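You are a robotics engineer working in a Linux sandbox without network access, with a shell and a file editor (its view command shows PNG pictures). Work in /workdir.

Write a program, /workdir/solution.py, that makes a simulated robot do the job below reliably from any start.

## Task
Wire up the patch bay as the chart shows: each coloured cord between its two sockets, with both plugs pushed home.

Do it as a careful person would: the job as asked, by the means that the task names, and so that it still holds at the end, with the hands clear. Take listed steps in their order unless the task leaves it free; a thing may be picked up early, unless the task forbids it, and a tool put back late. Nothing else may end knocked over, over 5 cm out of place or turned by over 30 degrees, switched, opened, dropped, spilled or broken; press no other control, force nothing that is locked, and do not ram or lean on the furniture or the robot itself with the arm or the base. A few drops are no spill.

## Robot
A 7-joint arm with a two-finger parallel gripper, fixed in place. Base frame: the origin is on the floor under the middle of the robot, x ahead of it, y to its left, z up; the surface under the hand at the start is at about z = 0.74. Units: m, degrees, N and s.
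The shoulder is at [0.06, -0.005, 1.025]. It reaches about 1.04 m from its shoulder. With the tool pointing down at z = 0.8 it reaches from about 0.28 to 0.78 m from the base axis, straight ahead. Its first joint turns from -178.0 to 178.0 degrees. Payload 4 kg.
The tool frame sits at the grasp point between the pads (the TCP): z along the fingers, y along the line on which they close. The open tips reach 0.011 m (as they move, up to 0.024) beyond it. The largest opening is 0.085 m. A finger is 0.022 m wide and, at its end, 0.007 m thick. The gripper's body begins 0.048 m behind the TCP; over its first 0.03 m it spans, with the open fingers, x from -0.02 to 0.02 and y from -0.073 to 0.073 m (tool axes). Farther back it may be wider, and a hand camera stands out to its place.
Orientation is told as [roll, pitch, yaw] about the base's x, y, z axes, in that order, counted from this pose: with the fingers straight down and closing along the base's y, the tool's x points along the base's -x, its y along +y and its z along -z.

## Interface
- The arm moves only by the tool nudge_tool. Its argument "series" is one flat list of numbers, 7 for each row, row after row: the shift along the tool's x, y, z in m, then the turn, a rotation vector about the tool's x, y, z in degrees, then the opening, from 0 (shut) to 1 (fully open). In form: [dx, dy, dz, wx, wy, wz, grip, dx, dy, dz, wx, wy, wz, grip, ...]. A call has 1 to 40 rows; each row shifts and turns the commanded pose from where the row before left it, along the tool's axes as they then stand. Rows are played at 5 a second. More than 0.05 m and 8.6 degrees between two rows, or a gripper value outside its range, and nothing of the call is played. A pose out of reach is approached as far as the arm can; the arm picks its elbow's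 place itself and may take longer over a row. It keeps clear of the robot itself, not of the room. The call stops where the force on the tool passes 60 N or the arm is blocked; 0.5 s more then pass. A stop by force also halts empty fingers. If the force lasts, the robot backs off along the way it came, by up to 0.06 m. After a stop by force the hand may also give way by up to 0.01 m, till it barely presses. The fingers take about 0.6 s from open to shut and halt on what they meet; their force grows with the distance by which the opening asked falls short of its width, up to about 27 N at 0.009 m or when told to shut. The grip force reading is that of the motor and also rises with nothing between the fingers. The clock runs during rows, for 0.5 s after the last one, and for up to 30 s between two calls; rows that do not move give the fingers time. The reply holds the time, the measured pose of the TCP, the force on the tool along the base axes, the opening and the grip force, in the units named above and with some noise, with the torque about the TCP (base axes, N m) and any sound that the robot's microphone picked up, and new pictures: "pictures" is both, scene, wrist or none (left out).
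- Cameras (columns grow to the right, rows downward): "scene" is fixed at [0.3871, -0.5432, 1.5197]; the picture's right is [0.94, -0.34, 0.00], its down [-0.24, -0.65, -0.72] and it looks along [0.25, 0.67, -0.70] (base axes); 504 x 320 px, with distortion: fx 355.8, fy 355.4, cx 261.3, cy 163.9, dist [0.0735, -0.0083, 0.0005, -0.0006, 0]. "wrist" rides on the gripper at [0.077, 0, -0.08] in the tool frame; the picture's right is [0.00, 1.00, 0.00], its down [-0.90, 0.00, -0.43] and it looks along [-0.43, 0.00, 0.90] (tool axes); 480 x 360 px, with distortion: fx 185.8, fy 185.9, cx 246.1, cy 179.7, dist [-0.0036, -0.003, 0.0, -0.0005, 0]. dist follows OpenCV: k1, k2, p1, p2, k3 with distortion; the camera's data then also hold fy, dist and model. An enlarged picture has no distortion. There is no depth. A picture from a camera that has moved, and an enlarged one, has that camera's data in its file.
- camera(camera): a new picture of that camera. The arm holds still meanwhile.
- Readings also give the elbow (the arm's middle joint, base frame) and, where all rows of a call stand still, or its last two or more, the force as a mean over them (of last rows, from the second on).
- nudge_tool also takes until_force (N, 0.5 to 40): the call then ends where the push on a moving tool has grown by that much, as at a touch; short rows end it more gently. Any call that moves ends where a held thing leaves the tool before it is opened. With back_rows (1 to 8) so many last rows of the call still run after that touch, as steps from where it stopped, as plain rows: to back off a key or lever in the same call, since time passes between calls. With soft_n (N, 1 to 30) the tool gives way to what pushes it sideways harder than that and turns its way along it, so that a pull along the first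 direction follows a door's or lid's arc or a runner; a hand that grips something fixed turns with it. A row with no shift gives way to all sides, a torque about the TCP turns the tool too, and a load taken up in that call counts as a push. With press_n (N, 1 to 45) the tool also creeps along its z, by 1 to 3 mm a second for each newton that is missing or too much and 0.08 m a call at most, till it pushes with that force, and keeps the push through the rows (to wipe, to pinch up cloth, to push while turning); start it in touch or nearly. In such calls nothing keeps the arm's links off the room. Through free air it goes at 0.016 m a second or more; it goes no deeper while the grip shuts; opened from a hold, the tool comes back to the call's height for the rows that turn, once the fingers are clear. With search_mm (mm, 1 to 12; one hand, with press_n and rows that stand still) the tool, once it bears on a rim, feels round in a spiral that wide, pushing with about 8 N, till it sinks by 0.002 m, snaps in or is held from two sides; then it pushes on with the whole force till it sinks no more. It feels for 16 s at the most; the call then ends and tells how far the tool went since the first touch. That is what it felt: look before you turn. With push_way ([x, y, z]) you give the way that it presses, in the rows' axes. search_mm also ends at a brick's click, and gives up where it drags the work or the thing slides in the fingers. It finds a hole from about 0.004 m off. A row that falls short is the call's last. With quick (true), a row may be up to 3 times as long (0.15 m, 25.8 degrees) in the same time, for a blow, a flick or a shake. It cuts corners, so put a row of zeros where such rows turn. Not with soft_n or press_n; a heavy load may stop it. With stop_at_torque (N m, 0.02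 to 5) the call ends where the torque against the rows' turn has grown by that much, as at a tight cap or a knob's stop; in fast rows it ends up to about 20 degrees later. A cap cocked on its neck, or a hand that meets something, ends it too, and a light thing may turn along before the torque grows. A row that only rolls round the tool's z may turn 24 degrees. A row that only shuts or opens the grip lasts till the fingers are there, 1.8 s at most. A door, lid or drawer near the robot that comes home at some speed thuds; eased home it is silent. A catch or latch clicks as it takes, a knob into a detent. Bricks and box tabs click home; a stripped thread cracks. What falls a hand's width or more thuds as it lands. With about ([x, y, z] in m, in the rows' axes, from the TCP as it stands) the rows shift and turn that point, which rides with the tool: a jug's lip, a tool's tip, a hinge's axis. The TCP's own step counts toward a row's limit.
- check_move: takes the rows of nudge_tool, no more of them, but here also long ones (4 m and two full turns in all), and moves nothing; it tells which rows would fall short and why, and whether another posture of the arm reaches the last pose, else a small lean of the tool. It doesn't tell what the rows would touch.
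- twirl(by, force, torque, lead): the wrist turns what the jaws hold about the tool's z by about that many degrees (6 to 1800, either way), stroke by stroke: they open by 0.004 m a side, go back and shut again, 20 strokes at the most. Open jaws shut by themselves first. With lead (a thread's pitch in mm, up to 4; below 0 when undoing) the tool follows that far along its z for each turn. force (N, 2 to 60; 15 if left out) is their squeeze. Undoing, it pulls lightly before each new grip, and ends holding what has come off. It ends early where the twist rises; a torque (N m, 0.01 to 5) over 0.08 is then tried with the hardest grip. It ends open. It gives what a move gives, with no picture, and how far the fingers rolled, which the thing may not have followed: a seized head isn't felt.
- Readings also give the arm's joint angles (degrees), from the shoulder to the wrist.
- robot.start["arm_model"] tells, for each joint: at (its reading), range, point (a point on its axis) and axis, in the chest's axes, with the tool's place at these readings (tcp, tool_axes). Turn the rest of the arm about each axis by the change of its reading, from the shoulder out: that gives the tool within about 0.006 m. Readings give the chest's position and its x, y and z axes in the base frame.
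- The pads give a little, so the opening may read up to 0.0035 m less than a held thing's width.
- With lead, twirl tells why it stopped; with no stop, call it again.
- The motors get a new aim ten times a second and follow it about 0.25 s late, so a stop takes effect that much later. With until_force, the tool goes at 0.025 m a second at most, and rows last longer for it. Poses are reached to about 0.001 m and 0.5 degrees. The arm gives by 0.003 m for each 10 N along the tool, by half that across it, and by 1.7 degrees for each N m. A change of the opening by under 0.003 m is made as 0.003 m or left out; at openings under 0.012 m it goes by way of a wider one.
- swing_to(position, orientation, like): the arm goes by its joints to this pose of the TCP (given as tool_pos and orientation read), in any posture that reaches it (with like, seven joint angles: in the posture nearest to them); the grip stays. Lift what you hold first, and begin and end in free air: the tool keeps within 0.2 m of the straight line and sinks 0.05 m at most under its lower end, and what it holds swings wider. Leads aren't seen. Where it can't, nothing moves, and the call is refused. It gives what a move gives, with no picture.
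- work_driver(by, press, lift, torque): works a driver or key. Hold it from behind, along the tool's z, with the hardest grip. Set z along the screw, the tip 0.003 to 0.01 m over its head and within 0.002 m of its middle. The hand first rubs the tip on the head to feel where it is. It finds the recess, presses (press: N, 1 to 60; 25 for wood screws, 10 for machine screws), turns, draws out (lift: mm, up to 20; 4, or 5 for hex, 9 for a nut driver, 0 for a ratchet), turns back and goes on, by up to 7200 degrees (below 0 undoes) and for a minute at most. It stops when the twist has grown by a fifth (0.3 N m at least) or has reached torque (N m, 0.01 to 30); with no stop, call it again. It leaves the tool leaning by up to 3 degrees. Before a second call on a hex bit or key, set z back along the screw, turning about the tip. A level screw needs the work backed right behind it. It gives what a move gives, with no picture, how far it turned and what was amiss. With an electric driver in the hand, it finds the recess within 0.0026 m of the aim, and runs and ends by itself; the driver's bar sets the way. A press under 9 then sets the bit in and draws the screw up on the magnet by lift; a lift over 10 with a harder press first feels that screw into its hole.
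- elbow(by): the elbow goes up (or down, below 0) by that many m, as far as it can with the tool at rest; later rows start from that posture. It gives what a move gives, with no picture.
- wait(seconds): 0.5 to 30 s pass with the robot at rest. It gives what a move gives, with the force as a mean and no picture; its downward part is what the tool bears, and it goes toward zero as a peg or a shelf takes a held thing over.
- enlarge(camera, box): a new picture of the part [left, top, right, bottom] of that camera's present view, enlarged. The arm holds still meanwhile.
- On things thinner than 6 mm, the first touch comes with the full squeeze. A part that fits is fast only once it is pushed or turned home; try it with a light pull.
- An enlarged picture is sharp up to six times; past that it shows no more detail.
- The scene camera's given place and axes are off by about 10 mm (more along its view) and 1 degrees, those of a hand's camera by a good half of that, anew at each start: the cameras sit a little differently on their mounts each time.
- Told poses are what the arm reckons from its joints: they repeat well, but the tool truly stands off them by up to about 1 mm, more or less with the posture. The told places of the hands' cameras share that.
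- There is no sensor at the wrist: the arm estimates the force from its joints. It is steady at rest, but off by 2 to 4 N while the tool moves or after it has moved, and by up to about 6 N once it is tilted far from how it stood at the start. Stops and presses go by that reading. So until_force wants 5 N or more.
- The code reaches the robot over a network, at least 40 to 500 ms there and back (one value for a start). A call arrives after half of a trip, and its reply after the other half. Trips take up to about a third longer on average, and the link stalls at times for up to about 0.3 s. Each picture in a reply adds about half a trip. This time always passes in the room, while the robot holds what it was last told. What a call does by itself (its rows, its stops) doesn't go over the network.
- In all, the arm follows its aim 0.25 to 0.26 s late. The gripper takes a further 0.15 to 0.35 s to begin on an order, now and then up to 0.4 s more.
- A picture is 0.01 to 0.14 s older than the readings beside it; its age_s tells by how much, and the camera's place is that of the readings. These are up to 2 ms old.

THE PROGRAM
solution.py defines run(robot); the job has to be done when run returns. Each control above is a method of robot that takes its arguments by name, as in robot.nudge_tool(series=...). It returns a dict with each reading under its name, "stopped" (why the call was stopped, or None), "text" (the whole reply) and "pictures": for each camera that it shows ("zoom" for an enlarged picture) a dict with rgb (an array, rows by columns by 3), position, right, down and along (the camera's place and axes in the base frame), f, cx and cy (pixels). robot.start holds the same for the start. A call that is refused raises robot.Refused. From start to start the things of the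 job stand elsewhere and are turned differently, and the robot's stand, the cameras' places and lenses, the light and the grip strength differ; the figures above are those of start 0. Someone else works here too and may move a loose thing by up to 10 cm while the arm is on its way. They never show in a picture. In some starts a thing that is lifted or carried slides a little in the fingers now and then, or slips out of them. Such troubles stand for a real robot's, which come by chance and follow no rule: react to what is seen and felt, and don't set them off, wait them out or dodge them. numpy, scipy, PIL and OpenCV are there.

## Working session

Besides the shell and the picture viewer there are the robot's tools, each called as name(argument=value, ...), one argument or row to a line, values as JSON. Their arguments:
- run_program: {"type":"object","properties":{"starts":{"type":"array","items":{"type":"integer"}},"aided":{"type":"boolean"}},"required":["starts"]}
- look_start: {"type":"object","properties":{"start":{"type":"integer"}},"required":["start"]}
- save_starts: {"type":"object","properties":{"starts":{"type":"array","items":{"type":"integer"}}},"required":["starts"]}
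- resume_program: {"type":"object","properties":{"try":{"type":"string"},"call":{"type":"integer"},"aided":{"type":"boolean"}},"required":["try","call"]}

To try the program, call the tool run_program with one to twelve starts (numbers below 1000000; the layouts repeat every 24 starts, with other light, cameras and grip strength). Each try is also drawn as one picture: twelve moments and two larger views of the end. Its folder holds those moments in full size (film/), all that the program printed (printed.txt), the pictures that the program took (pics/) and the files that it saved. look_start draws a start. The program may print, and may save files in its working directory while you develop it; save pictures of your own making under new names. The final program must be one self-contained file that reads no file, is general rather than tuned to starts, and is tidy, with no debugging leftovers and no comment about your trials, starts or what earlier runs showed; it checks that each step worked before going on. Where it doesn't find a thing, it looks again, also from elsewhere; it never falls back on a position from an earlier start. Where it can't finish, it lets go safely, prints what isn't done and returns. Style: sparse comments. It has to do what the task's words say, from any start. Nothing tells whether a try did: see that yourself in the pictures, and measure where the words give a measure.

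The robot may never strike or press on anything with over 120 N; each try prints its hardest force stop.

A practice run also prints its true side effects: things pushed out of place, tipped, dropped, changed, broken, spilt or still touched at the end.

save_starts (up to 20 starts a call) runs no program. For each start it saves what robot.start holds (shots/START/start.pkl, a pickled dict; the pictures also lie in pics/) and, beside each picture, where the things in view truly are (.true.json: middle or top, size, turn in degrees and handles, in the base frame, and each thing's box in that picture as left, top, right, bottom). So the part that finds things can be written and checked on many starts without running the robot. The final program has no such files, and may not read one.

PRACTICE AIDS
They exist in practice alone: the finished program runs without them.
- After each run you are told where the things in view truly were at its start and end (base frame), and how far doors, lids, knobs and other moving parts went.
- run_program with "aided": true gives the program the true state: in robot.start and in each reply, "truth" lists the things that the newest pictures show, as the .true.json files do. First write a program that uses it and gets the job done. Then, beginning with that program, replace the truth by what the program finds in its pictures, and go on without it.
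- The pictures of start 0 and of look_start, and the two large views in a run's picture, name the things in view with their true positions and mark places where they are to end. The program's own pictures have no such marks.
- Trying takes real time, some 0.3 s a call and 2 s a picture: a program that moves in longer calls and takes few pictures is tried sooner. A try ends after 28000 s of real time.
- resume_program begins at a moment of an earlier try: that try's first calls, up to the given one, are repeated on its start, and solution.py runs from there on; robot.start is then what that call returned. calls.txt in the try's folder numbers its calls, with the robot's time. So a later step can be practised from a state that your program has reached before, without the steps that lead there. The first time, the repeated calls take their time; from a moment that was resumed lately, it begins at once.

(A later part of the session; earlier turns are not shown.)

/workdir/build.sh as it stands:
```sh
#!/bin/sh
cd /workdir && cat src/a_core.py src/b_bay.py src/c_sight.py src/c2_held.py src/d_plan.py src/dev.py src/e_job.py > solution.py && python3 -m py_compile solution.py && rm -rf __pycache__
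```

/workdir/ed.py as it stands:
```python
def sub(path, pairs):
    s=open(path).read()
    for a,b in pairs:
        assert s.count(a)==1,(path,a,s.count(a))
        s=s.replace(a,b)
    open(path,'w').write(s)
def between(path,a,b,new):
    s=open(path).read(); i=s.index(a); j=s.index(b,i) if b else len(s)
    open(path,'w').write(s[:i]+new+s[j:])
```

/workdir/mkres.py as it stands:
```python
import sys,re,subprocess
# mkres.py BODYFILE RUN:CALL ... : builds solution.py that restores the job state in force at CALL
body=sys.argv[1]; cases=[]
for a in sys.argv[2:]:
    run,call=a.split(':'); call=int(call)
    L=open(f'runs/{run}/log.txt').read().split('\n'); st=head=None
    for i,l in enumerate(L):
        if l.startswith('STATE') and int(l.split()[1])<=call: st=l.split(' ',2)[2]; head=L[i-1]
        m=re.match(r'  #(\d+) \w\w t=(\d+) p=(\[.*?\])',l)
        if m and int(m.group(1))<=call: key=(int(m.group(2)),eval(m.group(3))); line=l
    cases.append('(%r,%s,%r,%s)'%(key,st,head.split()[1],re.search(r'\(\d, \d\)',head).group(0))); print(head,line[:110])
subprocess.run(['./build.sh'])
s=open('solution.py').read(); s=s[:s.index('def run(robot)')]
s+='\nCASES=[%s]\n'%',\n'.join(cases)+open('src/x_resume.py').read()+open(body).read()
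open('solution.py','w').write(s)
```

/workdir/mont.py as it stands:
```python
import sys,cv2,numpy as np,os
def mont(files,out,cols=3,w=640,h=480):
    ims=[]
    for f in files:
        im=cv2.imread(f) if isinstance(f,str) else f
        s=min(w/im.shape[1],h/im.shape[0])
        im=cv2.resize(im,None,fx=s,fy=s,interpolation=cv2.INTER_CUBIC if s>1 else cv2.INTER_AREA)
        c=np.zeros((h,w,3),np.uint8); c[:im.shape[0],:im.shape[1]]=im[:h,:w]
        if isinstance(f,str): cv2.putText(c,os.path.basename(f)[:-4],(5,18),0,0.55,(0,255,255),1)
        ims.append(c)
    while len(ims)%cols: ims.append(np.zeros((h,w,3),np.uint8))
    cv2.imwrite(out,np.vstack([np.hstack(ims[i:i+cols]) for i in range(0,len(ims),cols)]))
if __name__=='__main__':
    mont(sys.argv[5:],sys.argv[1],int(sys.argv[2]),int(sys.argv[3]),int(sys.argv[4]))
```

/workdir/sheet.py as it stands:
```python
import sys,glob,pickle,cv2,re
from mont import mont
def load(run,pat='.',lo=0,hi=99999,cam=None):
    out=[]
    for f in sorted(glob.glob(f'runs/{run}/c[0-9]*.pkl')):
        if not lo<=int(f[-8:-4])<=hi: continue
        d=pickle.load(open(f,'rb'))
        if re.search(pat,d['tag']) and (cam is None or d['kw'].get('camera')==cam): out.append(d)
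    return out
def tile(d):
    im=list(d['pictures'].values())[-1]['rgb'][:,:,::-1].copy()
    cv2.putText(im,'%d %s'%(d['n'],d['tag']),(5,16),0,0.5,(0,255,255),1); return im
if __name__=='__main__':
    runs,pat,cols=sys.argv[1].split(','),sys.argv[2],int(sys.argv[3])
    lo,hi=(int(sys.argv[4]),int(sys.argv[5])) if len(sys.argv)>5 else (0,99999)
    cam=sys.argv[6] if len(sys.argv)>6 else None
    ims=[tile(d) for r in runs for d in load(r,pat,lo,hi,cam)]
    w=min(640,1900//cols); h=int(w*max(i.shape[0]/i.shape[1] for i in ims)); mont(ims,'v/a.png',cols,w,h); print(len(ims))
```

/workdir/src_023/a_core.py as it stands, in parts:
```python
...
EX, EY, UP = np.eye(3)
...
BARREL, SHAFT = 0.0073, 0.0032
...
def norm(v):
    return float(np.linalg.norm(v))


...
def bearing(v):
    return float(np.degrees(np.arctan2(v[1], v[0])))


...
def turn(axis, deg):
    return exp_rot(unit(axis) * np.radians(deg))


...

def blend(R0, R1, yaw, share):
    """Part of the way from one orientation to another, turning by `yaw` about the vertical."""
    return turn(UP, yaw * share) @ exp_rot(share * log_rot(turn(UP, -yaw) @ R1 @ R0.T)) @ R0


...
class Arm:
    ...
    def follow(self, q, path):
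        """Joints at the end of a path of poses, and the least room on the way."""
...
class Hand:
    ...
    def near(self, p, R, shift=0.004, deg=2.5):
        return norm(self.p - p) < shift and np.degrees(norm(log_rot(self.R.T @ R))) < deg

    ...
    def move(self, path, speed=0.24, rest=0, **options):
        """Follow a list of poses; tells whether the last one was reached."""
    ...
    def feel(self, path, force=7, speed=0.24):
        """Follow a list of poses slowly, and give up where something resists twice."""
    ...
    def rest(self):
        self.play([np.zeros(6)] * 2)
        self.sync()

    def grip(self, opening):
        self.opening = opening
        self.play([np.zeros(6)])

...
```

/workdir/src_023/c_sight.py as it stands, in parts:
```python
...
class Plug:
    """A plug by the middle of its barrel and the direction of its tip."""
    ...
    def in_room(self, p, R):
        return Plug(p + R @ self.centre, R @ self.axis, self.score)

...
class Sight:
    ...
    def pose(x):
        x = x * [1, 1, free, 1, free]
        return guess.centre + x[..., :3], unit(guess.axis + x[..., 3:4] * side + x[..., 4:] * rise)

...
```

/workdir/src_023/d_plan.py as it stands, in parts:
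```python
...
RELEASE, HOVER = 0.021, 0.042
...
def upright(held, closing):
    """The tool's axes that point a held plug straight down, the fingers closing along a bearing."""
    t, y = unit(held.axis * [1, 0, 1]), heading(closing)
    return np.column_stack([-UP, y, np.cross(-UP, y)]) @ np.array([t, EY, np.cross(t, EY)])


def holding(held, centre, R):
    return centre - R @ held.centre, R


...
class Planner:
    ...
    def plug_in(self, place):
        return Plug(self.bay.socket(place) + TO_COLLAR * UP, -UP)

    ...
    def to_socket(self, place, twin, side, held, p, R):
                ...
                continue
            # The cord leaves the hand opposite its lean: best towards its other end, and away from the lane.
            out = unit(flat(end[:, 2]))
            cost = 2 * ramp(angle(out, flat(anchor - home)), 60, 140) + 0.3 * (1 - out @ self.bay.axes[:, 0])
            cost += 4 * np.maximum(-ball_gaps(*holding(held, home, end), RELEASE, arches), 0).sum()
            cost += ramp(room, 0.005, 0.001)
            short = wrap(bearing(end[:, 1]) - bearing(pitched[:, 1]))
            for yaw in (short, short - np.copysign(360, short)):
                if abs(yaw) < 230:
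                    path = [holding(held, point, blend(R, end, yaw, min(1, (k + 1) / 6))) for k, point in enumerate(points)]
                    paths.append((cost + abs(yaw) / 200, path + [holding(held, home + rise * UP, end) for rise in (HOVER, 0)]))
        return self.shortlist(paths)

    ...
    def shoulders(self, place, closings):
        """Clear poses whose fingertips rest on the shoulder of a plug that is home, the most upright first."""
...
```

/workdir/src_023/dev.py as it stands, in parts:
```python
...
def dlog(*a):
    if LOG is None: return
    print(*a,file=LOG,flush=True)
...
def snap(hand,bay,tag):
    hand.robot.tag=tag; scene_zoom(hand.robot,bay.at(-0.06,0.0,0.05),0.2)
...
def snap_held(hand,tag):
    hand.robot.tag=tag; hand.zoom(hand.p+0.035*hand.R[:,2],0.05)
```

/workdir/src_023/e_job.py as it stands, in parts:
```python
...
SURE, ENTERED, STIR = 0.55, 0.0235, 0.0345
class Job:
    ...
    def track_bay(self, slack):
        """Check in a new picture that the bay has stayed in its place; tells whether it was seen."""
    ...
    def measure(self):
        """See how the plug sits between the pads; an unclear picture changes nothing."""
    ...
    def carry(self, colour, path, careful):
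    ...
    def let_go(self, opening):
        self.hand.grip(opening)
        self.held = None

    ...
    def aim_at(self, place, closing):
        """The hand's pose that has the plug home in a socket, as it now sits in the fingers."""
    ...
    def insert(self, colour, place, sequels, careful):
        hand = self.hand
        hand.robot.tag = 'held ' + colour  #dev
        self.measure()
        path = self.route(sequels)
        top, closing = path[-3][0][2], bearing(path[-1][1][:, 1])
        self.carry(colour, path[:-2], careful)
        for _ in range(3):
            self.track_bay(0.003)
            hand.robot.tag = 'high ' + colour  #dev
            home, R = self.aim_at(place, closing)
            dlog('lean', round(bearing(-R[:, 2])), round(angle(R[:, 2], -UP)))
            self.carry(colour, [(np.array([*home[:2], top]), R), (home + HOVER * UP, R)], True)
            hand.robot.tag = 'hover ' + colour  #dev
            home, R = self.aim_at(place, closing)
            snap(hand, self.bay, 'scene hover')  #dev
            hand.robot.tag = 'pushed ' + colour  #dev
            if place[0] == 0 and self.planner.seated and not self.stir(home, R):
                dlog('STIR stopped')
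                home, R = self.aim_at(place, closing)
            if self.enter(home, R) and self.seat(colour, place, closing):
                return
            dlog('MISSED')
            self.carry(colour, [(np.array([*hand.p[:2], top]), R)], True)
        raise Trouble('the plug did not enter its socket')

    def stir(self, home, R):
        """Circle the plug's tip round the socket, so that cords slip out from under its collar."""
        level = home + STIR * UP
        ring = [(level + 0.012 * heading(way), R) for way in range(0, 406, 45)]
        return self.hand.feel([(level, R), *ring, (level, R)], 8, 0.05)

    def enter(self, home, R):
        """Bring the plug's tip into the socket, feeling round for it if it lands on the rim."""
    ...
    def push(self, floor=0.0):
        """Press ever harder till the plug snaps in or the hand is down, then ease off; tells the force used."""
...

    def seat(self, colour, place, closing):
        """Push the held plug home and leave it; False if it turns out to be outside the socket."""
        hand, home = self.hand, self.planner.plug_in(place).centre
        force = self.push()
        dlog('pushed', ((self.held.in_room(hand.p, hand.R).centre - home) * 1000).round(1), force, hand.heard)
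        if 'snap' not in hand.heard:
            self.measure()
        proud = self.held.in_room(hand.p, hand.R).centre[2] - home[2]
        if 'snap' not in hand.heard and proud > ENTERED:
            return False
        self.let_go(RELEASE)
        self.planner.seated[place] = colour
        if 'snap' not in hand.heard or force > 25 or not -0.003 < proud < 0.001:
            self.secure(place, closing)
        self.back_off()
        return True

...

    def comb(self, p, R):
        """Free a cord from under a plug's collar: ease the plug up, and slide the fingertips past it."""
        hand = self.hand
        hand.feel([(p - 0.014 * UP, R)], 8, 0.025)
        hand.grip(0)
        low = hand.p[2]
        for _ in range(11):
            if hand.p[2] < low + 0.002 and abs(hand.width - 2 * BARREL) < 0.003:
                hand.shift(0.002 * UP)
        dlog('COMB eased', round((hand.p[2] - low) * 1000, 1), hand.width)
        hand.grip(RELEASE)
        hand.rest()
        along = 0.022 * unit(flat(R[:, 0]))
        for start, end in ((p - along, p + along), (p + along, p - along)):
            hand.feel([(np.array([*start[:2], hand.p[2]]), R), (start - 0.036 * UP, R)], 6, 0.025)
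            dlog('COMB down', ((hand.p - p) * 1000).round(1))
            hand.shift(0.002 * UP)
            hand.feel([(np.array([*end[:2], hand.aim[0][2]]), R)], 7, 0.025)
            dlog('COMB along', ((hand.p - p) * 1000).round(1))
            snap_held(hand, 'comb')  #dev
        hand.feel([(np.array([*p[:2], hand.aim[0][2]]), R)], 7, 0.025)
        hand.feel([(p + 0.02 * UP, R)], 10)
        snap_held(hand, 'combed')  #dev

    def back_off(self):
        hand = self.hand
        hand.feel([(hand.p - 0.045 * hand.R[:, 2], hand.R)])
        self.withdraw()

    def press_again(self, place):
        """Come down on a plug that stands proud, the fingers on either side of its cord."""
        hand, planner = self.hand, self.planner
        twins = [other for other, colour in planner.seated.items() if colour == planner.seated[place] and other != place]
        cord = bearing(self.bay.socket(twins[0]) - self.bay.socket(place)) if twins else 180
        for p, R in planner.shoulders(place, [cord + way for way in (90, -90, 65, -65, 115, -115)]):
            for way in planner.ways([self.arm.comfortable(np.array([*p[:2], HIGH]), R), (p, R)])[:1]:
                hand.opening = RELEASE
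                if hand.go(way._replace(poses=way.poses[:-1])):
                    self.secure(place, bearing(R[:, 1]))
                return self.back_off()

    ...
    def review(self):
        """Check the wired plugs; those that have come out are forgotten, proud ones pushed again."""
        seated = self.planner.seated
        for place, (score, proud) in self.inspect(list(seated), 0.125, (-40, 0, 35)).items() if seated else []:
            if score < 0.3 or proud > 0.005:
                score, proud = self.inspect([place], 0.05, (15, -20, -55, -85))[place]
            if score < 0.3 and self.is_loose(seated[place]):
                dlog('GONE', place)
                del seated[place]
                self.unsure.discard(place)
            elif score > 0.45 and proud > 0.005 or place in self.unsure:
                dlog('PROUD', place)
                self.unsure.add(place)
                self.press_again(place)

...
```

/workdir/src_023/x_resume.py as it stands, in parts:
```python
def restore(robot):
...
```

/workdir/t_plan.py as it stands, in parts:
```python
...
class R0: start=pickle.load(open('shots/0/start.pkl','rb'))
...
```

View /workdir/v/a.png

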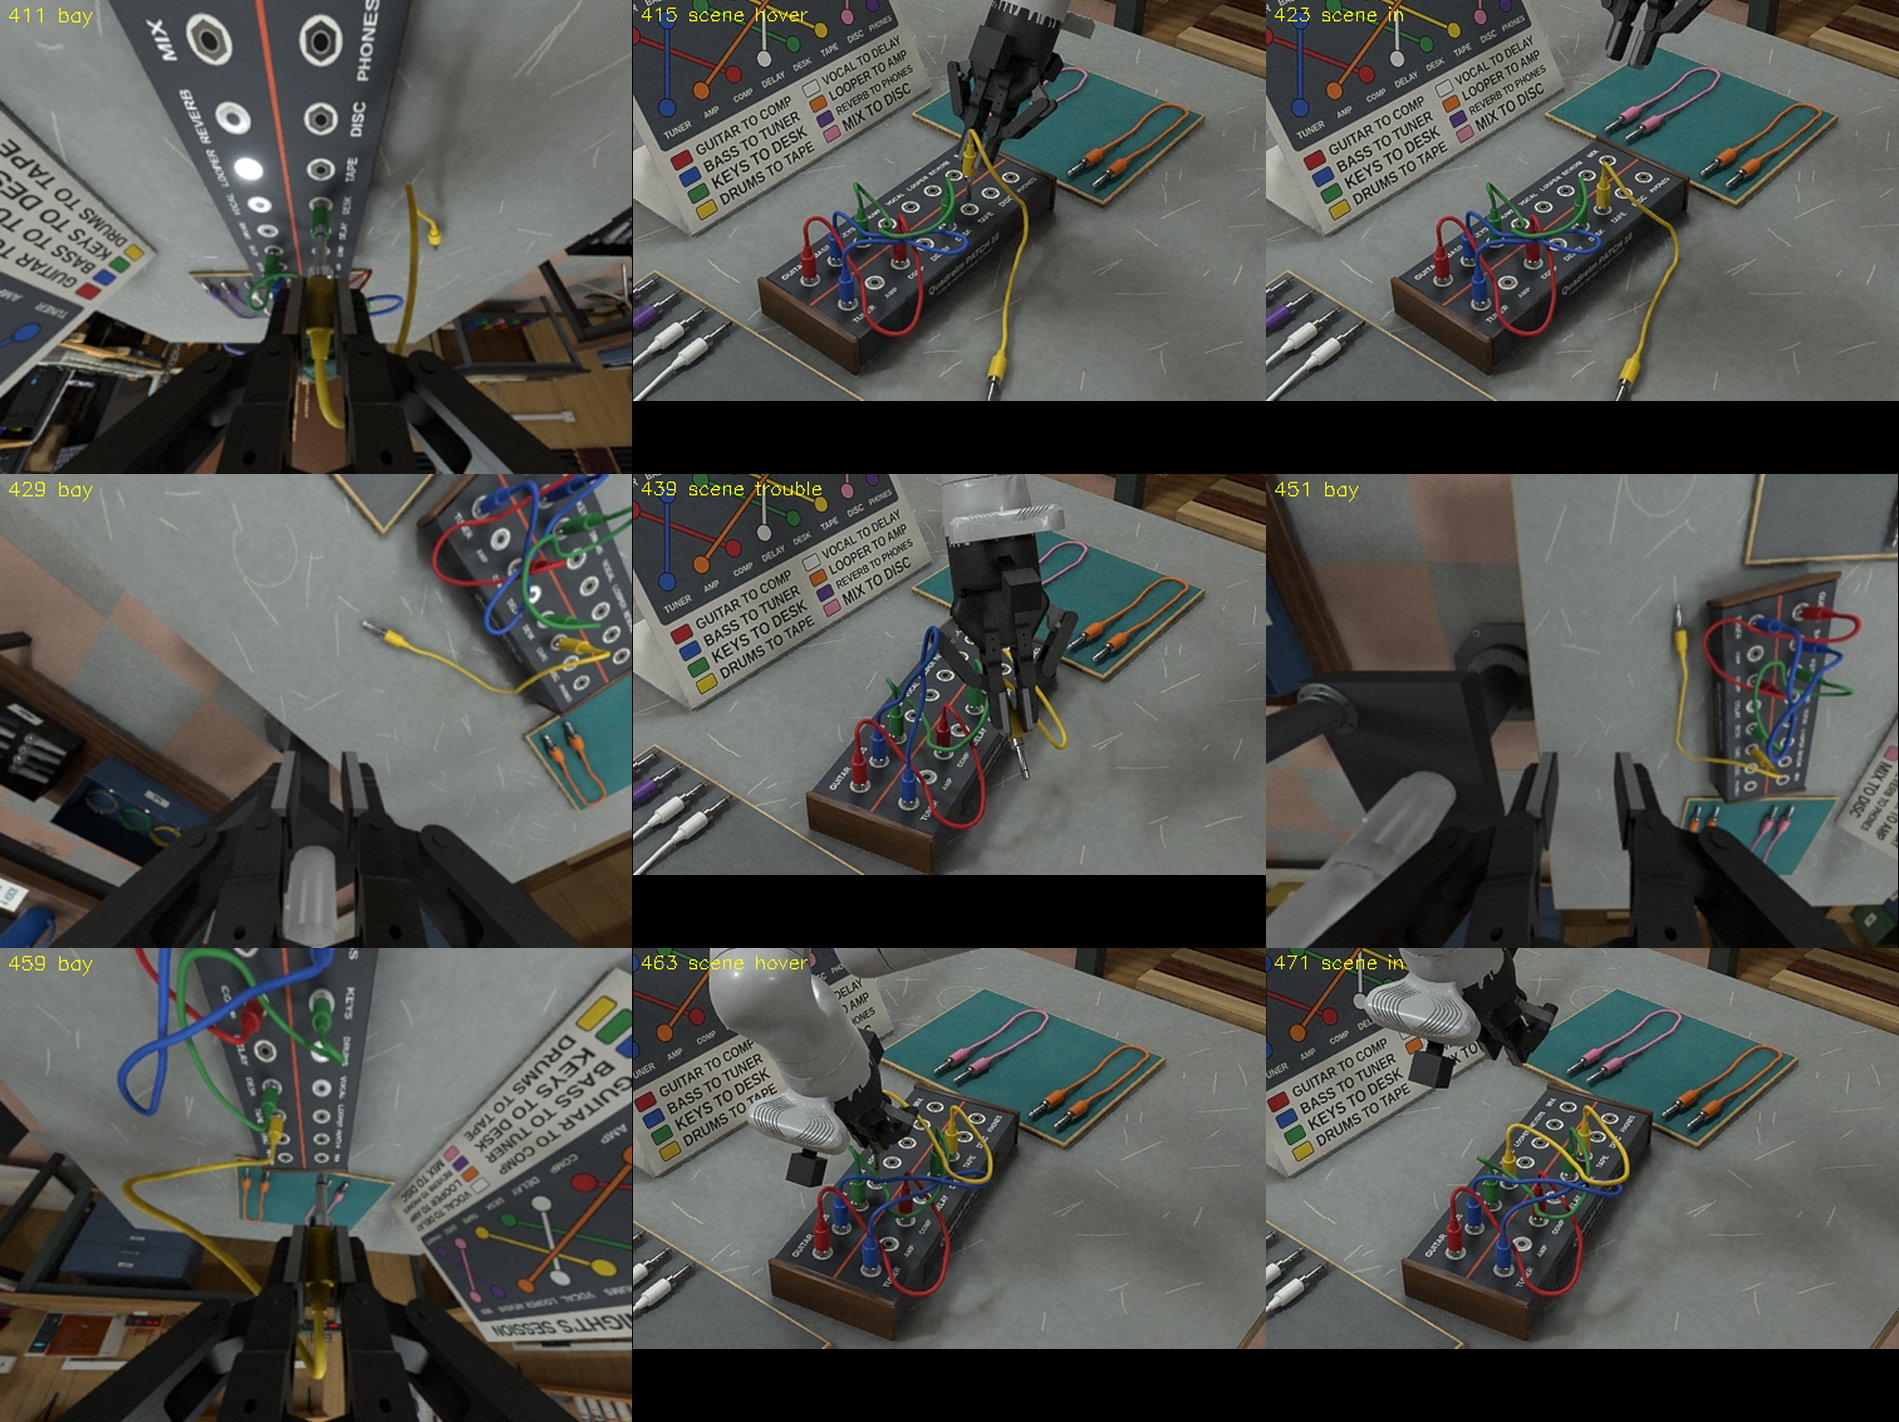

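```bash
cd /workdir; cat t_plan.py off.py; grep -h -A0 "^plan" runs/023_*/log.txt | awk '{print $3}' | tr -d '(,' | sort -n | awk '{a[NR]=$1} END{for(i=1;i<=10;i++) printf "%s ", a[int(NR*i/10)]; print NR}'; for r in $(ls runs | grep ^023); do grep -c "^== " runs/$r/log.txt; done | tr '\n' ' '
```

```text
from off import *
L=lib('a_core','b_bay','c_sight','d_plan','dev','e_job'); globals().update(L)
class R0: start=pickle.load(open('shots/0/start.pkl','rb'))
def desc(pl):
    if not pl: return None
    g=pl.grasp; return 'cost %.2f g %.2f tilt %d camdir %d zdir %s swing %s end lean %d'%(pl.cost,g.cost,np.degrees(np.arctan2(g.held.axis[2],abs(g.held.axis[0]))),bearing(g.R[:,0]),g.R[:,2].round(2),pl.way.swing is not None,bearing(-pl.path[-1][1][:,2]))
chart=dict(red=(2,0),blue=(0,1),green=(4,2),yellow=(5,3),white=(3,4),orange=(1,5),purple=(7,6),pink=(6,7))
if 1:
  for bx,by in ((0.635,0.24),(0.635,0.03),(0.633,0.2),(0.57,0.03),(0.6,0.24)):
    h=Hand(R0); bay=Bay([bx,by,0.785],0); P=Planner(h,bay); print(bx,by)
    for c,(n,f) in chart.items():
        left='green red white purple'.split(); right='orange blue pink yellow'.split()
        side=1 if c in left else -1; i=(left if side>0 else right).index(c)
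        plugs=[Plug([bx-0.056+0.074*i+0.034*k,by+side*0.253,0.7563],[0,-side,0]) for k in (0,1)]
        def go(name,plugs,tilts,seq,facing):
            t0=time.time()
            st=P.stations(plugs[0].centre,facing)
            opts=[(cost+way.cost,way) for cost,poses in st[:5] for way in P.ways(poses)[:1]]
            if opts: w=min(opts,key=lambda o:o[0])[1]; h.q=w.end; h.p,h.R=w.poses[-1]
            t1=time.time()
            G=[g for p in plugs for g in P.grasps(p,[o for o in plugs if o is not p],tilts)]; t2=time.time()
            pl=P.choose(G,seq); print('  ',c,name,'look',opts and 'S'*(w.swing is not None),len(G),desc(pl),'%.1f %.1f %.1f'%(t1-t0,t2-t1,time.time()-t2))
            if pl:
                e=pl.path[-1]; h.q=h.arm.follow(pl.way.end,[(pl.grasp.p,pl.grasp.R)]+pl.path+[h.arm.comfortable(np.array([*e[0][:2],HIGH]),e[1])])[0]; h.p,h.R=h.arm.forward(h.q)[:2]
        sd=1 if f<n else -1
        go('fetch',plugs,ANY_TILT,partial(P.to_lane,(0,n),sd),-90*sd)
        y=bay.local(bay.socket((0,n)))[1]
        go('A',[Plug(P.lane(y-sd*FIRST_END,BARREL),-sd*EY)],STEEP,partial(P.to_socket,(0,n),None,sd),-90*sd); P.seated[(0,n)]=c
        go('B',[Plug(P.lane(y+sd*SECOND_END,BARREL),heading(sd*125))],STEEP,partial(P.to_socket,(1,f),(0,n),sd),90*sd); P.seated[(1,f)]=c
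    if len(sys.argv)<2: break
import sys,pickle,os,glob,json,time
os.chdir('/workdir')
import numpy as np,cv2
def lib(*parts):
    g={'__name__':'offline'}
    for p in parts: exec(compile(open(f'src/{p}.py').read(),f'src/{p}.py','exec'),g)
    return g
from sheet import load
from mont import mont
    None 0.46 0.87 1.54 2.39 5.57 669
25 26 24 28 24 25 38 29 26 25 25 26 
```

```bash
cd /workdir; python3 t_plan.py all > /tmp/plan_old.txt 2>&1 &
cd /workdir; sleep 5; python3 - <<'E'
from ed import *
sub('src/a_core.py',[('''def blend(R0, R1, yaw, share):
    """Part of the way from one orientation to another, turning by `yaw` about the vertical."""
    return turn(UP, yaw * share) @''','''def blend(R0, R1, yaw, share, delay=1):
    """Part of the way from one orientation to another, turning by `yaw` about the vertical."""
    return turn(UP, yaw * share ** delay) @''')])
sub('src/d_plan.py',[('''                if abs(yaw) < 230:
                    path = [holding(held, point, blend(R, end, yaw, min(1, (k + 1) / 6))) for k, point in enumerate(points)]
''','''                if abs(yaw) < 230:
                    # Turning late keeps the hand's back out of the loops that hang over the bay's front.
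                    path = [holding(held, point, blend(R, end, yaw, min(1, (k + 1) / 6), 2.5)) for k, point in enumerate(points)]
''')])
E
python3 t_plan.py all > /tmp/plan_new.txt 2>&1; wait; paste <(grep -E " (A|B) |^0" /tmp/plan_old.txt | sed -E 's/ g .*swing/ /; s/ [0-9.]+ [0-9.]+ [0-9.]+$//; s/look S? *[0-9]+//') <(grep -E " (A|B) |^0" /tmp/plan_new.txt | sed -E 's/ g .*swing/ /; s/ [0-9.]+ [0-9.]+ [0-9.]+$//; s/.*look S? *[0-9]+//') | awk -F'\t' '{split($1,a,"cost"); split($2,b,"cost"); if (a[2]!=b[2] || a[2]=="") print}'
```

```text
0.635 0.24	0.635 0.24
   blue A  cost 1.14  False end lean 135	 cost 1.14  False end lean 119
   blue B  None	 None
   yellow B  cost 3.84  False end lean 180	 cost 3.71  False end lean -75
   white A  cost 2.00  False end lean 90	 cost 1.98  False end lean 90
   pink A  cost 2.30  False end lean 90	 cost 2.31  False end lean 90
0.635 0.03	0.635 0.03
   green A  cost 0.75  False end lean -105	 cost 0.74  False end lean -105
0.633 0.2	0.633 0.2
   blue A  cost 0.76  False end lean 119	 cost 0.77  False end lean 119
   green A  cost 0.32  False end lean -90	 cost 0.30  False end lean -90
   yellow A  cost 1.09  False end lean -90	 cost 1.08  False end lean -90
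   yellow B  cost 3.84  False end lean 180	 cost 3.75  False end lean -75
0.57 0.03	0.57 0.03
   red B  cost 1.64  False end lean 105	 cost 1.65  False end lean 105
   blue B  cost 2.13  False end lean -90	 cost 2.14  False end lean -90
   green A  cost 1.20  False end lean -105	 cost 1.13  False end lean -105
   yellow A  cost 0.63  False end lean -105	 cost 0.60  False end lean -105
   white A  cost 2.02  False end lean 90	 cost 2.05  False end lean 90
   purple A  cost 0.36  False end lean -90	 cost 0.37  False end lean -90
0.6 0.24	0.6 0.24
   green A  cost 0.56  False end lean -90	 cost 0.51  False end lean -90
   yellow A  cost 1.44  False end lean -105	 cost 1.45  False end lean -105
   yellow B  cost 4.30  False end lean -59	 cost 4.32  False end lean -59
   orange B  cost 1.99  False end lean -105	 cost 1.97  False end lean -105
   purple A  cost 0.60  False end lean -90	 cost 0.39  False end lean -90
   purple B  cost 2.56  False end lean 90	 cost 2.52  False end lean 90
   pink A  cost 2.64  False end lean 90	 cost 2.62  False end lean 90
```

```bash
cd /workdir; python3 - <<'E'
from ed import *
sub('src/e_job.py',[
("        for _ in range(3):\n            self.track_bay(0.003)","        for tries_left in (2, 1, 0):\n            self.track_bay(0.003)"),
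("self.seat(colour, place, closing):","self.seat(colour, place, (home, R), tries_left):"),
("elif score > 0.45 and proud > 0.005 or","elif score > 0.64 and proud > 0.005 or"),
])
between('src/e_job.py','    def seat(self','    def comb(self','''    def seat(self, colour, place, pose, tries_left):
        """Push the held plug home and leave it; False if it stays in the hand for another try."""
        hand, held, home = self.hand, self.held, self.planner.plug_in(place).centre
        force = self.push()
        dlog('pushed', ((self.held.in_room(hand.p, hand.R).centre - home) * 1000).round(1), force, hand.heard)
        if 'snap' not in hand.heard:
            self.measure()
        proud = self.held.in_room(hand.p, hand.R).centre[2] - home[2]
        if 'snap' not in hand.heard and proud > ENTERED:
            return False
        self.let_go(RELEASE)
        self.planner.seated[place] = colour
        if 'snap' not in hand.heard or force > 25 or not -0.003 < proud < 0.001:
            self.secure(place, bearing(pose[1][:, 1]))
        if place in self.unsure and tries_left and self.unplug(*pose):
            self.held = held
            self.unsure.discard(place)
            del self.planner.seated[place]
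            return False
        self.back_off()
        return True

    def secure(self, place, closing):
        """Make sure by touch that the plug between the open fingers is home."""
        hand = self.hand
        self.unsure.add(place)
        for attempt, twist in enumerate((0, 0, 60, 0)):
            poses = self.planner.shoulders(place, [closing + twist * share for share in (1, -1, 0.5, -0.5, 0)])
            p, R = next(((p, R) for p, R in poses if self.arm.follow(hand.q, [(p + 0.02 * UP, R), (p, R)])[1] > 2), (None, None))
            if p is None or not hand.feel([(p + 0.02 * UP, R)], 10):
                return
            if attempt:
                self.comb(p, R)
            if self.press_shoulder(p, R):
                return self.unsure.discard(place)

    def press_shoulder(self, p, R):
        """Push a plug with the fingertips closed behind its barrel; tells whether it is home."""
        hand = self.hand
        hand.rest()
        hand.move([(p + 0.02 * UP, R)])
        hand.grip(0.009)
        hand.heard = ''
        hand.move([(p - 0.008 * UP, R)], speed=0.02, until_force=7)
        dlog('SHOULDER touch', ((hand.p - p) * 1000).round(1), hand.width, hand.stopped)
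        self.push(p[2] - 0.0005)
        dlog('SHOULDER pushed', ((hand.p - p) * 1000).round(1), hand.width, hand.heard)
        snap_held(hand, 'shoulder')  #dev
        home = -0.003 < hand.p[2] - p[2] < 0.0003 and hand.width < 0.0125
        hand.grip(RELEASE)
        hand.rest()
        return home

    def unplug(self, p, R):
        """Draw a plug out again, so that a cord that is wound round it slips off."""
        hand, grasp, out = self.hand, (p + 0.003 * UP, R), (p + HOVER * UP, R)
        hand.feel([(p + 0.02 * UP, R), grasp], 10)
        if not hand.near(*grasp):
            return False
        before = hand.force
        hand.grip(0)
        if abs(hand.width - 2 * BARREL) < 0.003:
            hand.move([out], speed=0.025, until_force=25)
            hand.rest()
            dlog('UNPLUG', ((hand.p - p) * 1000).round(1), hand.force - before, hand.width)
            snap_held(hand, 'unplugged')  #dev
            if hand.near(*out) and norm(hand.force - before) < 7 and hand.width > self.least_width:
                return True
            hand.move([grasp], speed=0.025, until_force=25)
        hand.grip(RELEASE)
        return False

''')
E
./build.sh; f(){ sed -E 's/ q=\[[^]]*\]//; s/ real [0-9\/]*//; s/stops so far: [0-9]*, the hardest at [0-9]* N( \| )?//' | cut -c1-150; }; sed -n '/^== orange (0, 1) twin None laid True/,/^SHOULDER pushed/p' runs/023_start41/log.txt | grep -v ^STATE | f;  sed -n '/^== red (0, 2) twin None laid True/,/^pushed/p' runs/023_start41/log.txt | grep -v ^STATE | f
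```

```text
== orange (0, 1) twin None laid True
  #557 nu t=1179 p=[471, 407, 1022] o=[0, 0, -90] F=[0, 1, -2] w=0.0276 
  #558 enlarge picture pair orange
  #559 nu t=1181 p=[270, 408, 1022] o=[0, 0, -90] F=[0, 0, 0] w=0.0276 
  #560 enlarge picture pair orange
pair 0.90[-162, 290, 7]130/0  err [0.1, -0.3, 0.4] 0 (true slope 0)
  #561 camera picture bay
bay 0.5 [0. 0.] 0.0
plan 32 (1.35, 0.25, [-0.0065, 0.0, 0.0185], [0.5, -0.0, 0.87], False)
  #562 nu t=1186 p=[397, 415, 796] o=[0, 60, -60] F=[-2, -2, 0] w=0.0276 
  #563 enlarge picture above orange
above 0.91[-161, 289, 7]130/0 [ 1.1 -0.4  0. ]  err [1.2, -0.6, 0.4] 0 (true slope 0)
  #564 nu t=1189 p=[397, 416, 763] o=[0, 60, -60] F=[-1, -3, 0] w=0.0276 
  #565 nu t=1190 p=[397, 416, 763] o=[0, 60, -60] F=[-1, -3, 0] w=0.0132 
  #566 nu t=1192 p=[397, 415, 802] o=[0, 60, -60] F=[0, -2, 0] w=0.0132 
  #567 enlarge picture held orange
measured 0.46 [-6.2  0.7 19.5] 59.6
  in hand: believed [-6.2  0.  19.5] 60 true [-6.4 -0.  19.7] 60 tip err [-0.4 -0.4  0.5] z 0.787
  #568 nu t=1197 p=[568, 288, 900] o=[0, -30, -75] F=[-2, 0, 0] w=0.0132 
  #569 camera picture bay
bay 0.33 [ 1. -0.] 0.0
  #570 enlarge picture high orange
measured 0.57 [-5.7  0.1 19.2] 58.5
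  in hand: believed [-5.7  0.  19.2] 58 true [-7.3  0.  20.1] 59 tip err [-1.5  2.1 -0. ] z 0.873
lean 105 32
  #571 nu t=1201 p=[567, 286, 863] o=[0, -32, -75] F=[-1, 1, 1] w=0.0132 
  #572 enlarge picture hover orange
measured 0.24 [-5.7  0.  20.1] 58.5
  in hand: believed [-5.7  0.  19.2] 58 true [-6.4  0.3 20.7] 58 tip err [-1.   0.7  1. ] z 0.835
  #573 enlarge picture scene hover
  #574 nu t=1208 p=[567, 288, 854] o=[0, -31, -75] F=[-1, 0, 0] w=0.0132 
  #575 nu t=1210 p=[568, 288, 837] o=[0, -31, -75] F=[0, 0, 1] w=0.0132 stopped in row 6: TOUCH
touch [ 0.   0.6 17.4]
  #576 nu t=1212 p=[567, 287, 824] o=[1, -31, -76] F=[3, 2, 20] w=0.0132 
  #577 nu t=1214 p=[567, 287, 823] o=[1, -32, -76] F=[3, 3, 24] w=0.0132 
  #578 nu t=1217 p=[568, 287, 817] o=[2, -32, -76] F=[5, 4, 33] w=0.0132 
  #579 nu t=1219 p=[567, 287, 812] o=[2, -32, -76] F=[7, 4, 45] w=0.0132 
  #580 nu t=1221 p=[567, 286, 814] o=[1, -31, -75] F=[7, 4, 3] w=0.0132 
pushed [-0.  -0.3 -6.6] 45 
  #581 enlarge picture pushed orange
measured 0.31 [-6.3 -2.1 17.2] 53.3
  in hand: believed [-5.7  0.  19.2] 58 true [-10.5   0.4  12.2] 59 tip err [-0.4  0.4 -8.4] z 0.795
  #582 nu t=1224 p=[567, 286, 814] o=[1, -31, -75] F=[-3, -1, 1] w=0.0212 
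  #583 nu t=1227 p=[568, 271, 862] o=[-1, 0, -76] F=[0, -1, 0] w=0.0212 
  #584 nu t=1228 p=[568, 272, 862] o=[-1, 0, -76] F=[2, 0, 0] w=0.0088 
  #585 nu t=1230 p=[569, 272, 857] o=[-1, 0, -76] F=[2, 2, 0] w=0.0088 stopped in row 5: TOUCH
SHOULDER touch [-2.9 -1.1 12.8] 0.0088 True
  #586 nu t=1232 p=[569, 272, 854] o=[1, 0, -76] F=[2, 0, 25] w=0.0096 
  #587 nu t=1235 p=[571, 272, 854] o=[1, 0, -76] F=[5, 1, 24] w=0.0068 
  #588 nu t=1237 p=[571, 272, 854] o=[1, 0, -76] F=[4, 1, 34] w=0.0072 
  #589 nu t=1240 p=[572, 272, 853] o=[2, 0, -76] F=[4, 0, 46] w=0.0084 
  #590 nu t=1241 p=[570, 272, 855] o=[-1, 0, -76] F=[3, 2, 5] w=0.0060 
SHOULDER pushed [-1.9 -0.9 11. ] 0.006 
== red (0, 2) twin None laid True
  #54 nu t=102 p=[564, 68, 1023] o=[0, 0, 90] F=[-1, 2, -1] w=0.0281 
  #55 enlarge picture pair red
  #56 nu t=104 p=[364, 68, 1022] o=[0, 0, 90] F=[0, 1, 0] w=0.0281 
  #57 enlarge picture pair red
pair 0.93[-166, -133, 7]-69/0  err [-4.0, 1.0, 0.7] 12 (true slope 1)
  #58 camera picture bay
bay 0.87 [0. 0.] 0.0
plan 35 (0.81, 0.5, [-0.0065, -0.0, 0.0185], [0.5, -0.0, 0.87], False)
  #59 nu t=109 p=[493, 68, 797] o=[0, 60, 91] F=[-2, 0, 2] w=0.0308 
  #60 enlarge picture above red
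above 0.89[-166, -132, 7]-69/0 [-0.   0.9  0. ]  err [-4.0, 2.0, 0.7] 11 (true slope 1)
  #61 nu t=111 p=[492, 68, 762] o=[0, 60, 91] F=[-3, 1, 2] w=0.0308 
  #62 nu t=112 p=[493, 68, 762] o=[0, 60, 91] F=[-3, 1, 2] w=0.0132 
  #63 nu t=114 p=[493, 67, 803] o=[0, 60, 91] F=[-4, 0, -1] w=0.0132 
  #64 enlarge picture held red
measured 0.58 [-6.3  0.2 20. ] 59.3
  in hand: believed [-6.3  0.  20. ] 59 true [-5.9 -0.3 21.7] 60 tip err [0.1 1.8 1.2] z 0.787
  #65 nu t=120 p=[632, 230, 900] o=[0, -30, 90] F=[2, -1, -1] w=0.0132 
  #66 camera picture bay
bay 0.53 [-0.  1.] 0.0
  #67 enlarge picture high red
measured 0.51 [-5.8 -0.  21.5] 58.6
  in hand: believed [-5.8 -0.  21.5] 59 true [-5.6 -0.1 22.1] 60 tip err [-0.1 -0.9  0.6] z 0.87
lean -89 31
  #68 nu t=123 p=[630, 230, 864] o=[0, -31, 90] F=[0, -1, -2] w=0.0132 
  #69 enlarge picture hover red
measured 0.54 [-5.5 -0.1 21.5] 58.6
  in hand: believed [-5.5 -0.  21.5] 59 true [-5.9  0.  22.4] 58 tip err [ 0.7 -0.5  0.5] z 0.835
  #70 enlarge picture scene hover
  #71 nu t=124 p=[631, 231, 856] o=[0, -31, 91] F=[1, -3, -1] w=0.0132 
  #72 nu t=126 p=[631, 230, 838] o=[0, -31, 91] F=[0, -1, 3] w=0.0132 
touch [ 0.3 -0.7 16.3]
  #73 nu t=128 p=[630, 229, 821] o=[-1, -32, 92] F=[2, -1, 25] w=0.0132 heard: snap
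  #74 nu t=130 p=[631, 230, 821] o=[-1, -32, 91] F=[5, 1, 3] w=0.0132 
pushed [-0.1 -0.6 -1.1] 25 snap
```

```bash
cd /workdir; python3 - <<'E'
from ed import *
sub('src/e_job.py',[
('''        if 'snap' not in hand.heard or force > 25 or not -0.003 < proud < 0.001:
            self.secure(place, bearing(pose[1][:, 1]))
        if place in self.unsure and tries_left and self.unplug(*pose):
''','''        home = 'snap' in hand.heard and force <= 25 and -0.003 < proud < 0.001
        if not home and self.stays_proud(place, bearing(pose[1][:, 1])) and tries_left and self.unplug(*pose):
'''),
('''    def secure(self, place, closing):
        """Make sure by touch that the plug between the open fingers is home."""''','''    def stays_proud(self, place, closing):
        """Press the plug between the open fingers till it is felt to be home; True if nothing helps."""'''),
('''            if p is None or not hand.feel([(p + 0.02 * UP, R)], 10):
                return
''','''            if p is None or not hand.feel([(p + 0.02 * UP, R)], 10):
                return False
'''),
('''                return self.unsure.discard(place)
''','''                self.unsure.discard(place)
                return False
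        return True
'''),
("self.secure(place, bearing(R[:, 1]))","self.stays_proud(place, bearing(R[:, 1]))"),
("hand, held, home = self.hand, self.held, self.planner.plug_in(place).centre","hand, held, level = self.hand, self.held, self.planner.plug_in(place).centre[2]"),
(".centre - home) * 1000).round(1), force",".centre - self.planner.plug_in(place).centre) * 1000).round(1), force"),
("proud = self.held.in_room(hand.p, hand.R).centre[2] - home[2]","proud = self.held.in_room(hand.p, hand.R).centre[2] - level"),
])
E
cat > src/x_seat.py <<'E'

def run(robot):
    job = restore(robot); hand = job.hand; hand.opening = 0; job.least_width = 0.01
    self, colour, place = job, COLOUR, PLACE
    a = np.radians(58.5)
    job.held = Plug(np.array([-0.0057, 0, 0.0192 if colour == 'orange' else 0.0215]), np.array([np.cos(a), 0, np.sin(a)]))
    closing = bearing(hand.R[:, 1])
    hand.robot.tag = 'pushed ' + colour
    home, R = holding(job.held, job.planner.plug_in(place).centre, upright(job.held, closing))
    top = home[2] + 0.08
    if colour == 'red':
        real = job.press_shoulder; count = []
        def fake(p, R):
            count.append(real(p, R)); return count[-1] and len(count) > 4
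        job.press_shoulder = fake
        push = job.push; job.push = lambda floor=0.0: max(push(floor), 35)
    done = job.seat(colour, place, (home, R), 2)
    for tries_left in (1, 0):
        if done: break
        dlog('MISSED')
        self.carry(colour, [(np.array([*hand.p[:2], top]), R)], True)
        hand.robot.tag = 'high ' + colour
        home, R = self.aim_at(place, closing)
        self.carry(colour, [(np.array([*home[:2], top]), R), (home + HOVER * UP, R)], True)
        hand.robot.tag = 'hover ' + colour
        home, R = self.aim_at(place, closing)
        hand.robot.tag = 'pushed ' + colour
        if place[0] == 0 and self.planner.seated and not self.stir(home, R):
            dlog('STIR stopped')
            home, R = self.aim_at(place, closing)
        done = self.enter(home, R) and self.seat(colour, place, (home, R), tries_left)
    snap(hand, job.bay, 'scene end')
    print(done, job.unsure)
E
python3 mkres.py src/x_seat.py 023_start41:575 023_start41:72; head -3 runs/023_start41/calls.txt; sed -n '72p;575p' runs/023_start41/calls.txt | cut -c1-200
```

```text
== orange (0, 1) twin None laid True   #575 nu t=1210 p=[568, 288, 837] o=[0, -31, -75] F=[0, 0, 1] w=0.0132 q=[43, 59, -1, 57, 28, 82, 53] real 15
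== red (0, 2) twin None laid True   #72 nu t=126 p=[631, 230, 838] o=[0, -31, 91] F=[0, -1, 3] w=0.0132 q=[-15, 60, -45, 75, 9, 50, -105] real 6
1 2.4 s swing_to
2 3.6 s nudge_tool
3 3.7 s camera
72 126.1 s nudge_tool
575 1209.8 s nudge_tool
```

resume_program(
  try="023_start41",
  call=72,
  aided=true,
)

```text
start 41: the program ran to its end; ended at 273 s after 110 calls; force stops 0; side effects: none; picture: runs/024_start41/film.png
truly, at the start (base frame, m): orange patch cord middle [0.589, -0.179, 0.752]; orange jack plug middle [0.572, -0.061, 0.756], turned -179.0 degrees; orange jack plug middle [0.606, -0.061, 0.756], turned -180.0 degrees; green patch cord middle [0.581, 0.539, 0.752]; green jack plug middle [0.572, 0.42, 0.756], turned 3.0 degrees; green jack plug middle [0.605, 0.423, 0.756], turned 3.0 degrees; red patch cord middle [0.655, 0.544, 0.752]; red jack plug middle [0.645, 0.425, 0.756], turned 3.0 degrees; red jack plug middle [0.679, 0.427, 0.756], turned -176.0 degrees; white patch cord middle [0.729, 0.548, 0.752]; white jack plug middle [0.719, 0.43, 0.756], turned 3.0 degrees; white jack plug middle [0.753, 0.432, 0.756], turned 3.0 degrees; purple patch cord middle [0.803, 0.553, 0.752]; purple jack plug middle [0.793, 0.434, 0.756], turned 3.0 degrees; purple jack plug middle [0.827, 0.436, 0.756], turned -176.0 degrees; blue patch cord middle [0.663, -0.179, 0.752]
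truly, at the end (base frame, m): orange patch cord middle [0.589, -0.179, 0.752]; orange jack plug middle [0.572, -0.061, 0.756], turned -179.0 degrees; orange jack plug middle [0.606, -0.061, 0.756], turned -180.0 degrees; green patch cord middle [0.581, 0.539, 0.752]; green jack plug middle [0.572, 0.42, 0.756], turned 3.0 degrees; green jack plug middle [0.606, 0.423, 0.756], turned 2.0 degrees; red patch cord middle [0.562, 0.315, 0.777]; red jack plug middle [0.63, 0.246, 0.792], turned -66.0 degrees; red jack plug middle [0.529, 0.477, 0.747], turned -168.0 degrees; white patch cord middle [0.729, 0.548, 0.752]; white jack plug middle [0.719, 0.43, 0.756], turned 3.0 degrees; white jack plug middle [0.753, 0.432, 0.756], turned 3.0 degrees; purple patch cord middle [0.803, 0.553, 0.752]; purple jack plug middle [0.793, 0.434, 0.756], turned 3.0 degrees; purple jack plug middle [0.827, 0.436, 0.756], turned -176.0 degrees; blue patch cord middle [0.663, -0.179, 0.752]
True {(0, 2)}
```

resume_program(
  try="023_start41",
  call=575,
  aided=true,
)

```text
start 41: the simulator could not run this start; take another
```

```bash
cd /workdir; ls runs | tail -3; f(){ sed -E 's/ q=\[[^]]*\]//; s/ real [0-9\/]*//; s/stops so far: [0-9]*, the hardest at [0-9]* N( \| )?//' | cut -c1-150; }; grep -vE "^  #" runs/024_start41/log.txt | f; tail -22 runs/024_start41/log.txt | f
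```

```text
023_start46
024_start41
025_start41
pushed [-0.4 -0.5 -0.8] 35 snap
SHOULDER touch [ 0.   0.3 -0.6] 0.0088 True
SHOULDER pushed [-0.3  0.2 -0.8] 0.0088 
COMB eased 2.5 0.0132
COMB down [ -0.8  22.6 -26.4]
COMB along [ -0.1 -22.6 -24.2]
COMB down [  0.5 -21.2 -33.9]
COMB along [ -0.1 -11.9 -33.8]
SHOULDER touch [0.  0.8 2. ] 0.0084 True
SHOULDER pushed [-0.4  0.4 -0.7] 0.0088 
COMB eased 2.1 0.0144
COMB down [-19.3  11.2 -30.6]
COMB along [ 19.6 -10.9 -28.6]
COMB down [ 19.2 -10.4 -30.3]
COMB along [-19.6  10.8 -27.9]
SHOULDER touch [ 0.4 -0.6  1.4] 0.01 True
SHOULDER pushed [ 0.  -0.7 -0.9] 0.0092 
COMB eased 2.2 0.0132
COMB down [ -1.6  22.7 -33.7]
COMB along [ -1.  -22.  -33.5]
COMB down [ -0.7 -21.7 -33.7]
COMB along [ -1.1  22.2 -33.3]
SHOULDER touch [ 0.  -0.3  1.8] 0.0084 True
SHOULDER pushed [-0.1 -0.3 -0.9] 0.0088 
  #92 nu t=244 p=[630, 225, 810] o=[0, 0, 91] F=[0, 1, 1] w=0.0212 
  #93 nu t=246 p=[630, 269, 810] o=[0, 0, 91] F=[0, -1, 1] w=0.0212 
COMB along [ -1.1  22.2 -33.3]
  #94 enlarge picture comb
  #95 nu t=248 p=[630, 247, 810] o=[0, 0, 91] F=[-1, 3, -1] w=0.0212 
  #96 nu t=251 p=[630, 247, 865] o=[0, 0, 91] F=[-1, 1, -1] w=0.0212 
  #97 enlarge picture combed
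  #98 nu t=252 p=[630, 247, 865] o=[0, 0, 91] F=[-1, 1, -1] w=0.0212 
  #99 nu t=253 p=[631, 246, 864] o=[0, 0, 91] F=[-1, 2, 0] w=0.0212 
  #100 nu t=254 p=[630, 246, 864] o=[0, 0, 91] F=[-2, 2, 0] w=0.0084 
  #101 nu t=256 p=[631, 246, 846] o=[0, 0, 91] F=[0, 0, 0] w=0.0084 stopped in row 7: TOUCH
SHOULDER touch [ 0.  -0.3  1.8] 0.0084 True
  #102 nu t=258 p=[630, 246, 843] o=[-1, 0, 91] F=[-3, 0, 26] w=0.0088 
  #103 nu t=260 p=[631, 246, 843] o=[0, 0, 91] F=[-1, 1, 5] w=0.0088 
SHOULDER pushed [-0.1 -0.3 -0.9] 0.0088 
  #104 enlarge picture shoulder
  #105 nu t=262 p=[631, 246, 843] o=[0, 0, 91] F=[1, 1, -1] w=0.0204 
  #106 nu t=263 p=[631, 246, 843] o=[0, 0, 91] F=[1, 2, -1] w=0.0204 
  #107 nu t=265 p=[630, 230, 821] o=[0, -31, 91] F=[0, 0, -1] w=0.0204 
  #108 nu t=267 p=[630, 206, 855] o=[0, -31, 91] F=[1, 0, -3] w=0.0204 
  #109 nu t=272 p=[629, 207, 976] o=[0, -31, 91] F=[1, -2, -1] w=0.0204 
  #110 enlarge picture scene end
```

```bash
cd /workdir; ls runs/025_start41 | head; python3 - <<'E'
from ed import *
sub('src/e_job.py',[
('''        hand.feel([(p + 0.02 * UP, R), grasp], 10)
''','''        if hand.feel([(p + 0.02 * UP, R)], 10):
            hand.rest()
            hand.feel([grasp], 10)
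''')])
E
python3 mkres.py src/x_seat.py 023_start41:575 023_start41:72
```

```text
log.txt
printed.txt
solution.py
== orange (0, 1) twin None laid True   #575 nu t=1210 p=[568, 288, 837] o=[0, -31, -75] F=[0, 0, 1] w=0.0132 q=[43, 59, -1, 57, 28, 82, 53] real 15
== red (0, 2) twin None laid True   #72 nu t=126 p=[631, 230, 838] o=[0, -31, 91] F=[0, -1, 3] w=0.0132 q=[-15, 60, -45, 75, 9, 50, -105] real 6
```

resume_program(
  try="023_start41",
  call=72,
  aided=true,
)

```text
start 41: the program ran to its end; ended at 309 s after 138 calls; force stops 0; side effects: none; picture: runs/026_start41/film.png
truly, at the start (base frame, m): orange patch cord middle [0.589, -0.179, 0.752]; orange jack plug middle [0.572, -0.061, 0.756], turned -179.0 degrees; orange jack plug middle [0.606, -0.061, 0.756], turned -180.0 degrees; green patch cord middle [0.581, 0.539, 0.752]; green jack plug middle [0.572, 0.42, 0.756], turned 3.0 degrees; green jack plug middle [0.605, 0.423, 0.756], turned 3.0 degrees; red patch cord middle [0.655, 0.544, 0.752]; red jack plug middle [0.645, 0.425, 0.756], turned 3.0 degrees; red jack plug middle [0.679, 0.427, 0.756], turned -176.0 degrees; white patch cord middle [0.729, 0.548, 0.752]; white jack plug middle [0.719, 0.43, 0.756], turned 3.0 degrees; white jack plug middle [0.753, 0.432, 0.756], turned 3.0 degrees; purple patch cord middle [0.803, 0.553, 0.752]; purple jack plug middle [0.793, 0.434, 0.756], turned 3.0 degrees; purple jack plug middle [0.827, 0.436, 0.756], turned -176.0 degrees; blue patch cord middle [0.663, -0.179, 0.752]
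truly, at the end (base frame, m): orange patch cord middle [0.589, -0.179, 0.752]; orange jack plug middle [0.572, -0.061, 0.756], turned -179.0 degrees; orange jack plug middle [0.606, -0.061, 0.756], turned -180.0 degrees; green patch cord middle [0.581, 0.539, 0.752]; green jack plug middle [0.572, 0.42, 0.756], turned 3.0 degrees; green jack plug middle [0.606, 0.423, 0.756], turned 3.0 degrees; red patch cord middle [0.564, 0.304, 0.779]; red jack plug middle [0.63, 0.245, 0.792], turned -66.0 degrees; red jack plug middle [0.535, 0.46, 0.747], turned -167.0 degrees; white patch cord middle [0.729, 0.548, 0.752]; white jack plug middle [0.719, 0.43, 0.756], turned 3.0 degrees; white jack plug middle [0.753, 0.432, 0.756], turned 3.0 degrees; purple patch cord middle [0.803, 0.553, 0.752]; purple jack plug middle [0.793, 0.434, 0.756], turned 3.0 degrees; purple jack plug middle [0.827, 0.436, 0.756], turned -176.0 degrees; blue patch cord middle [0.663, -0.179, 0.752]
True set()
```

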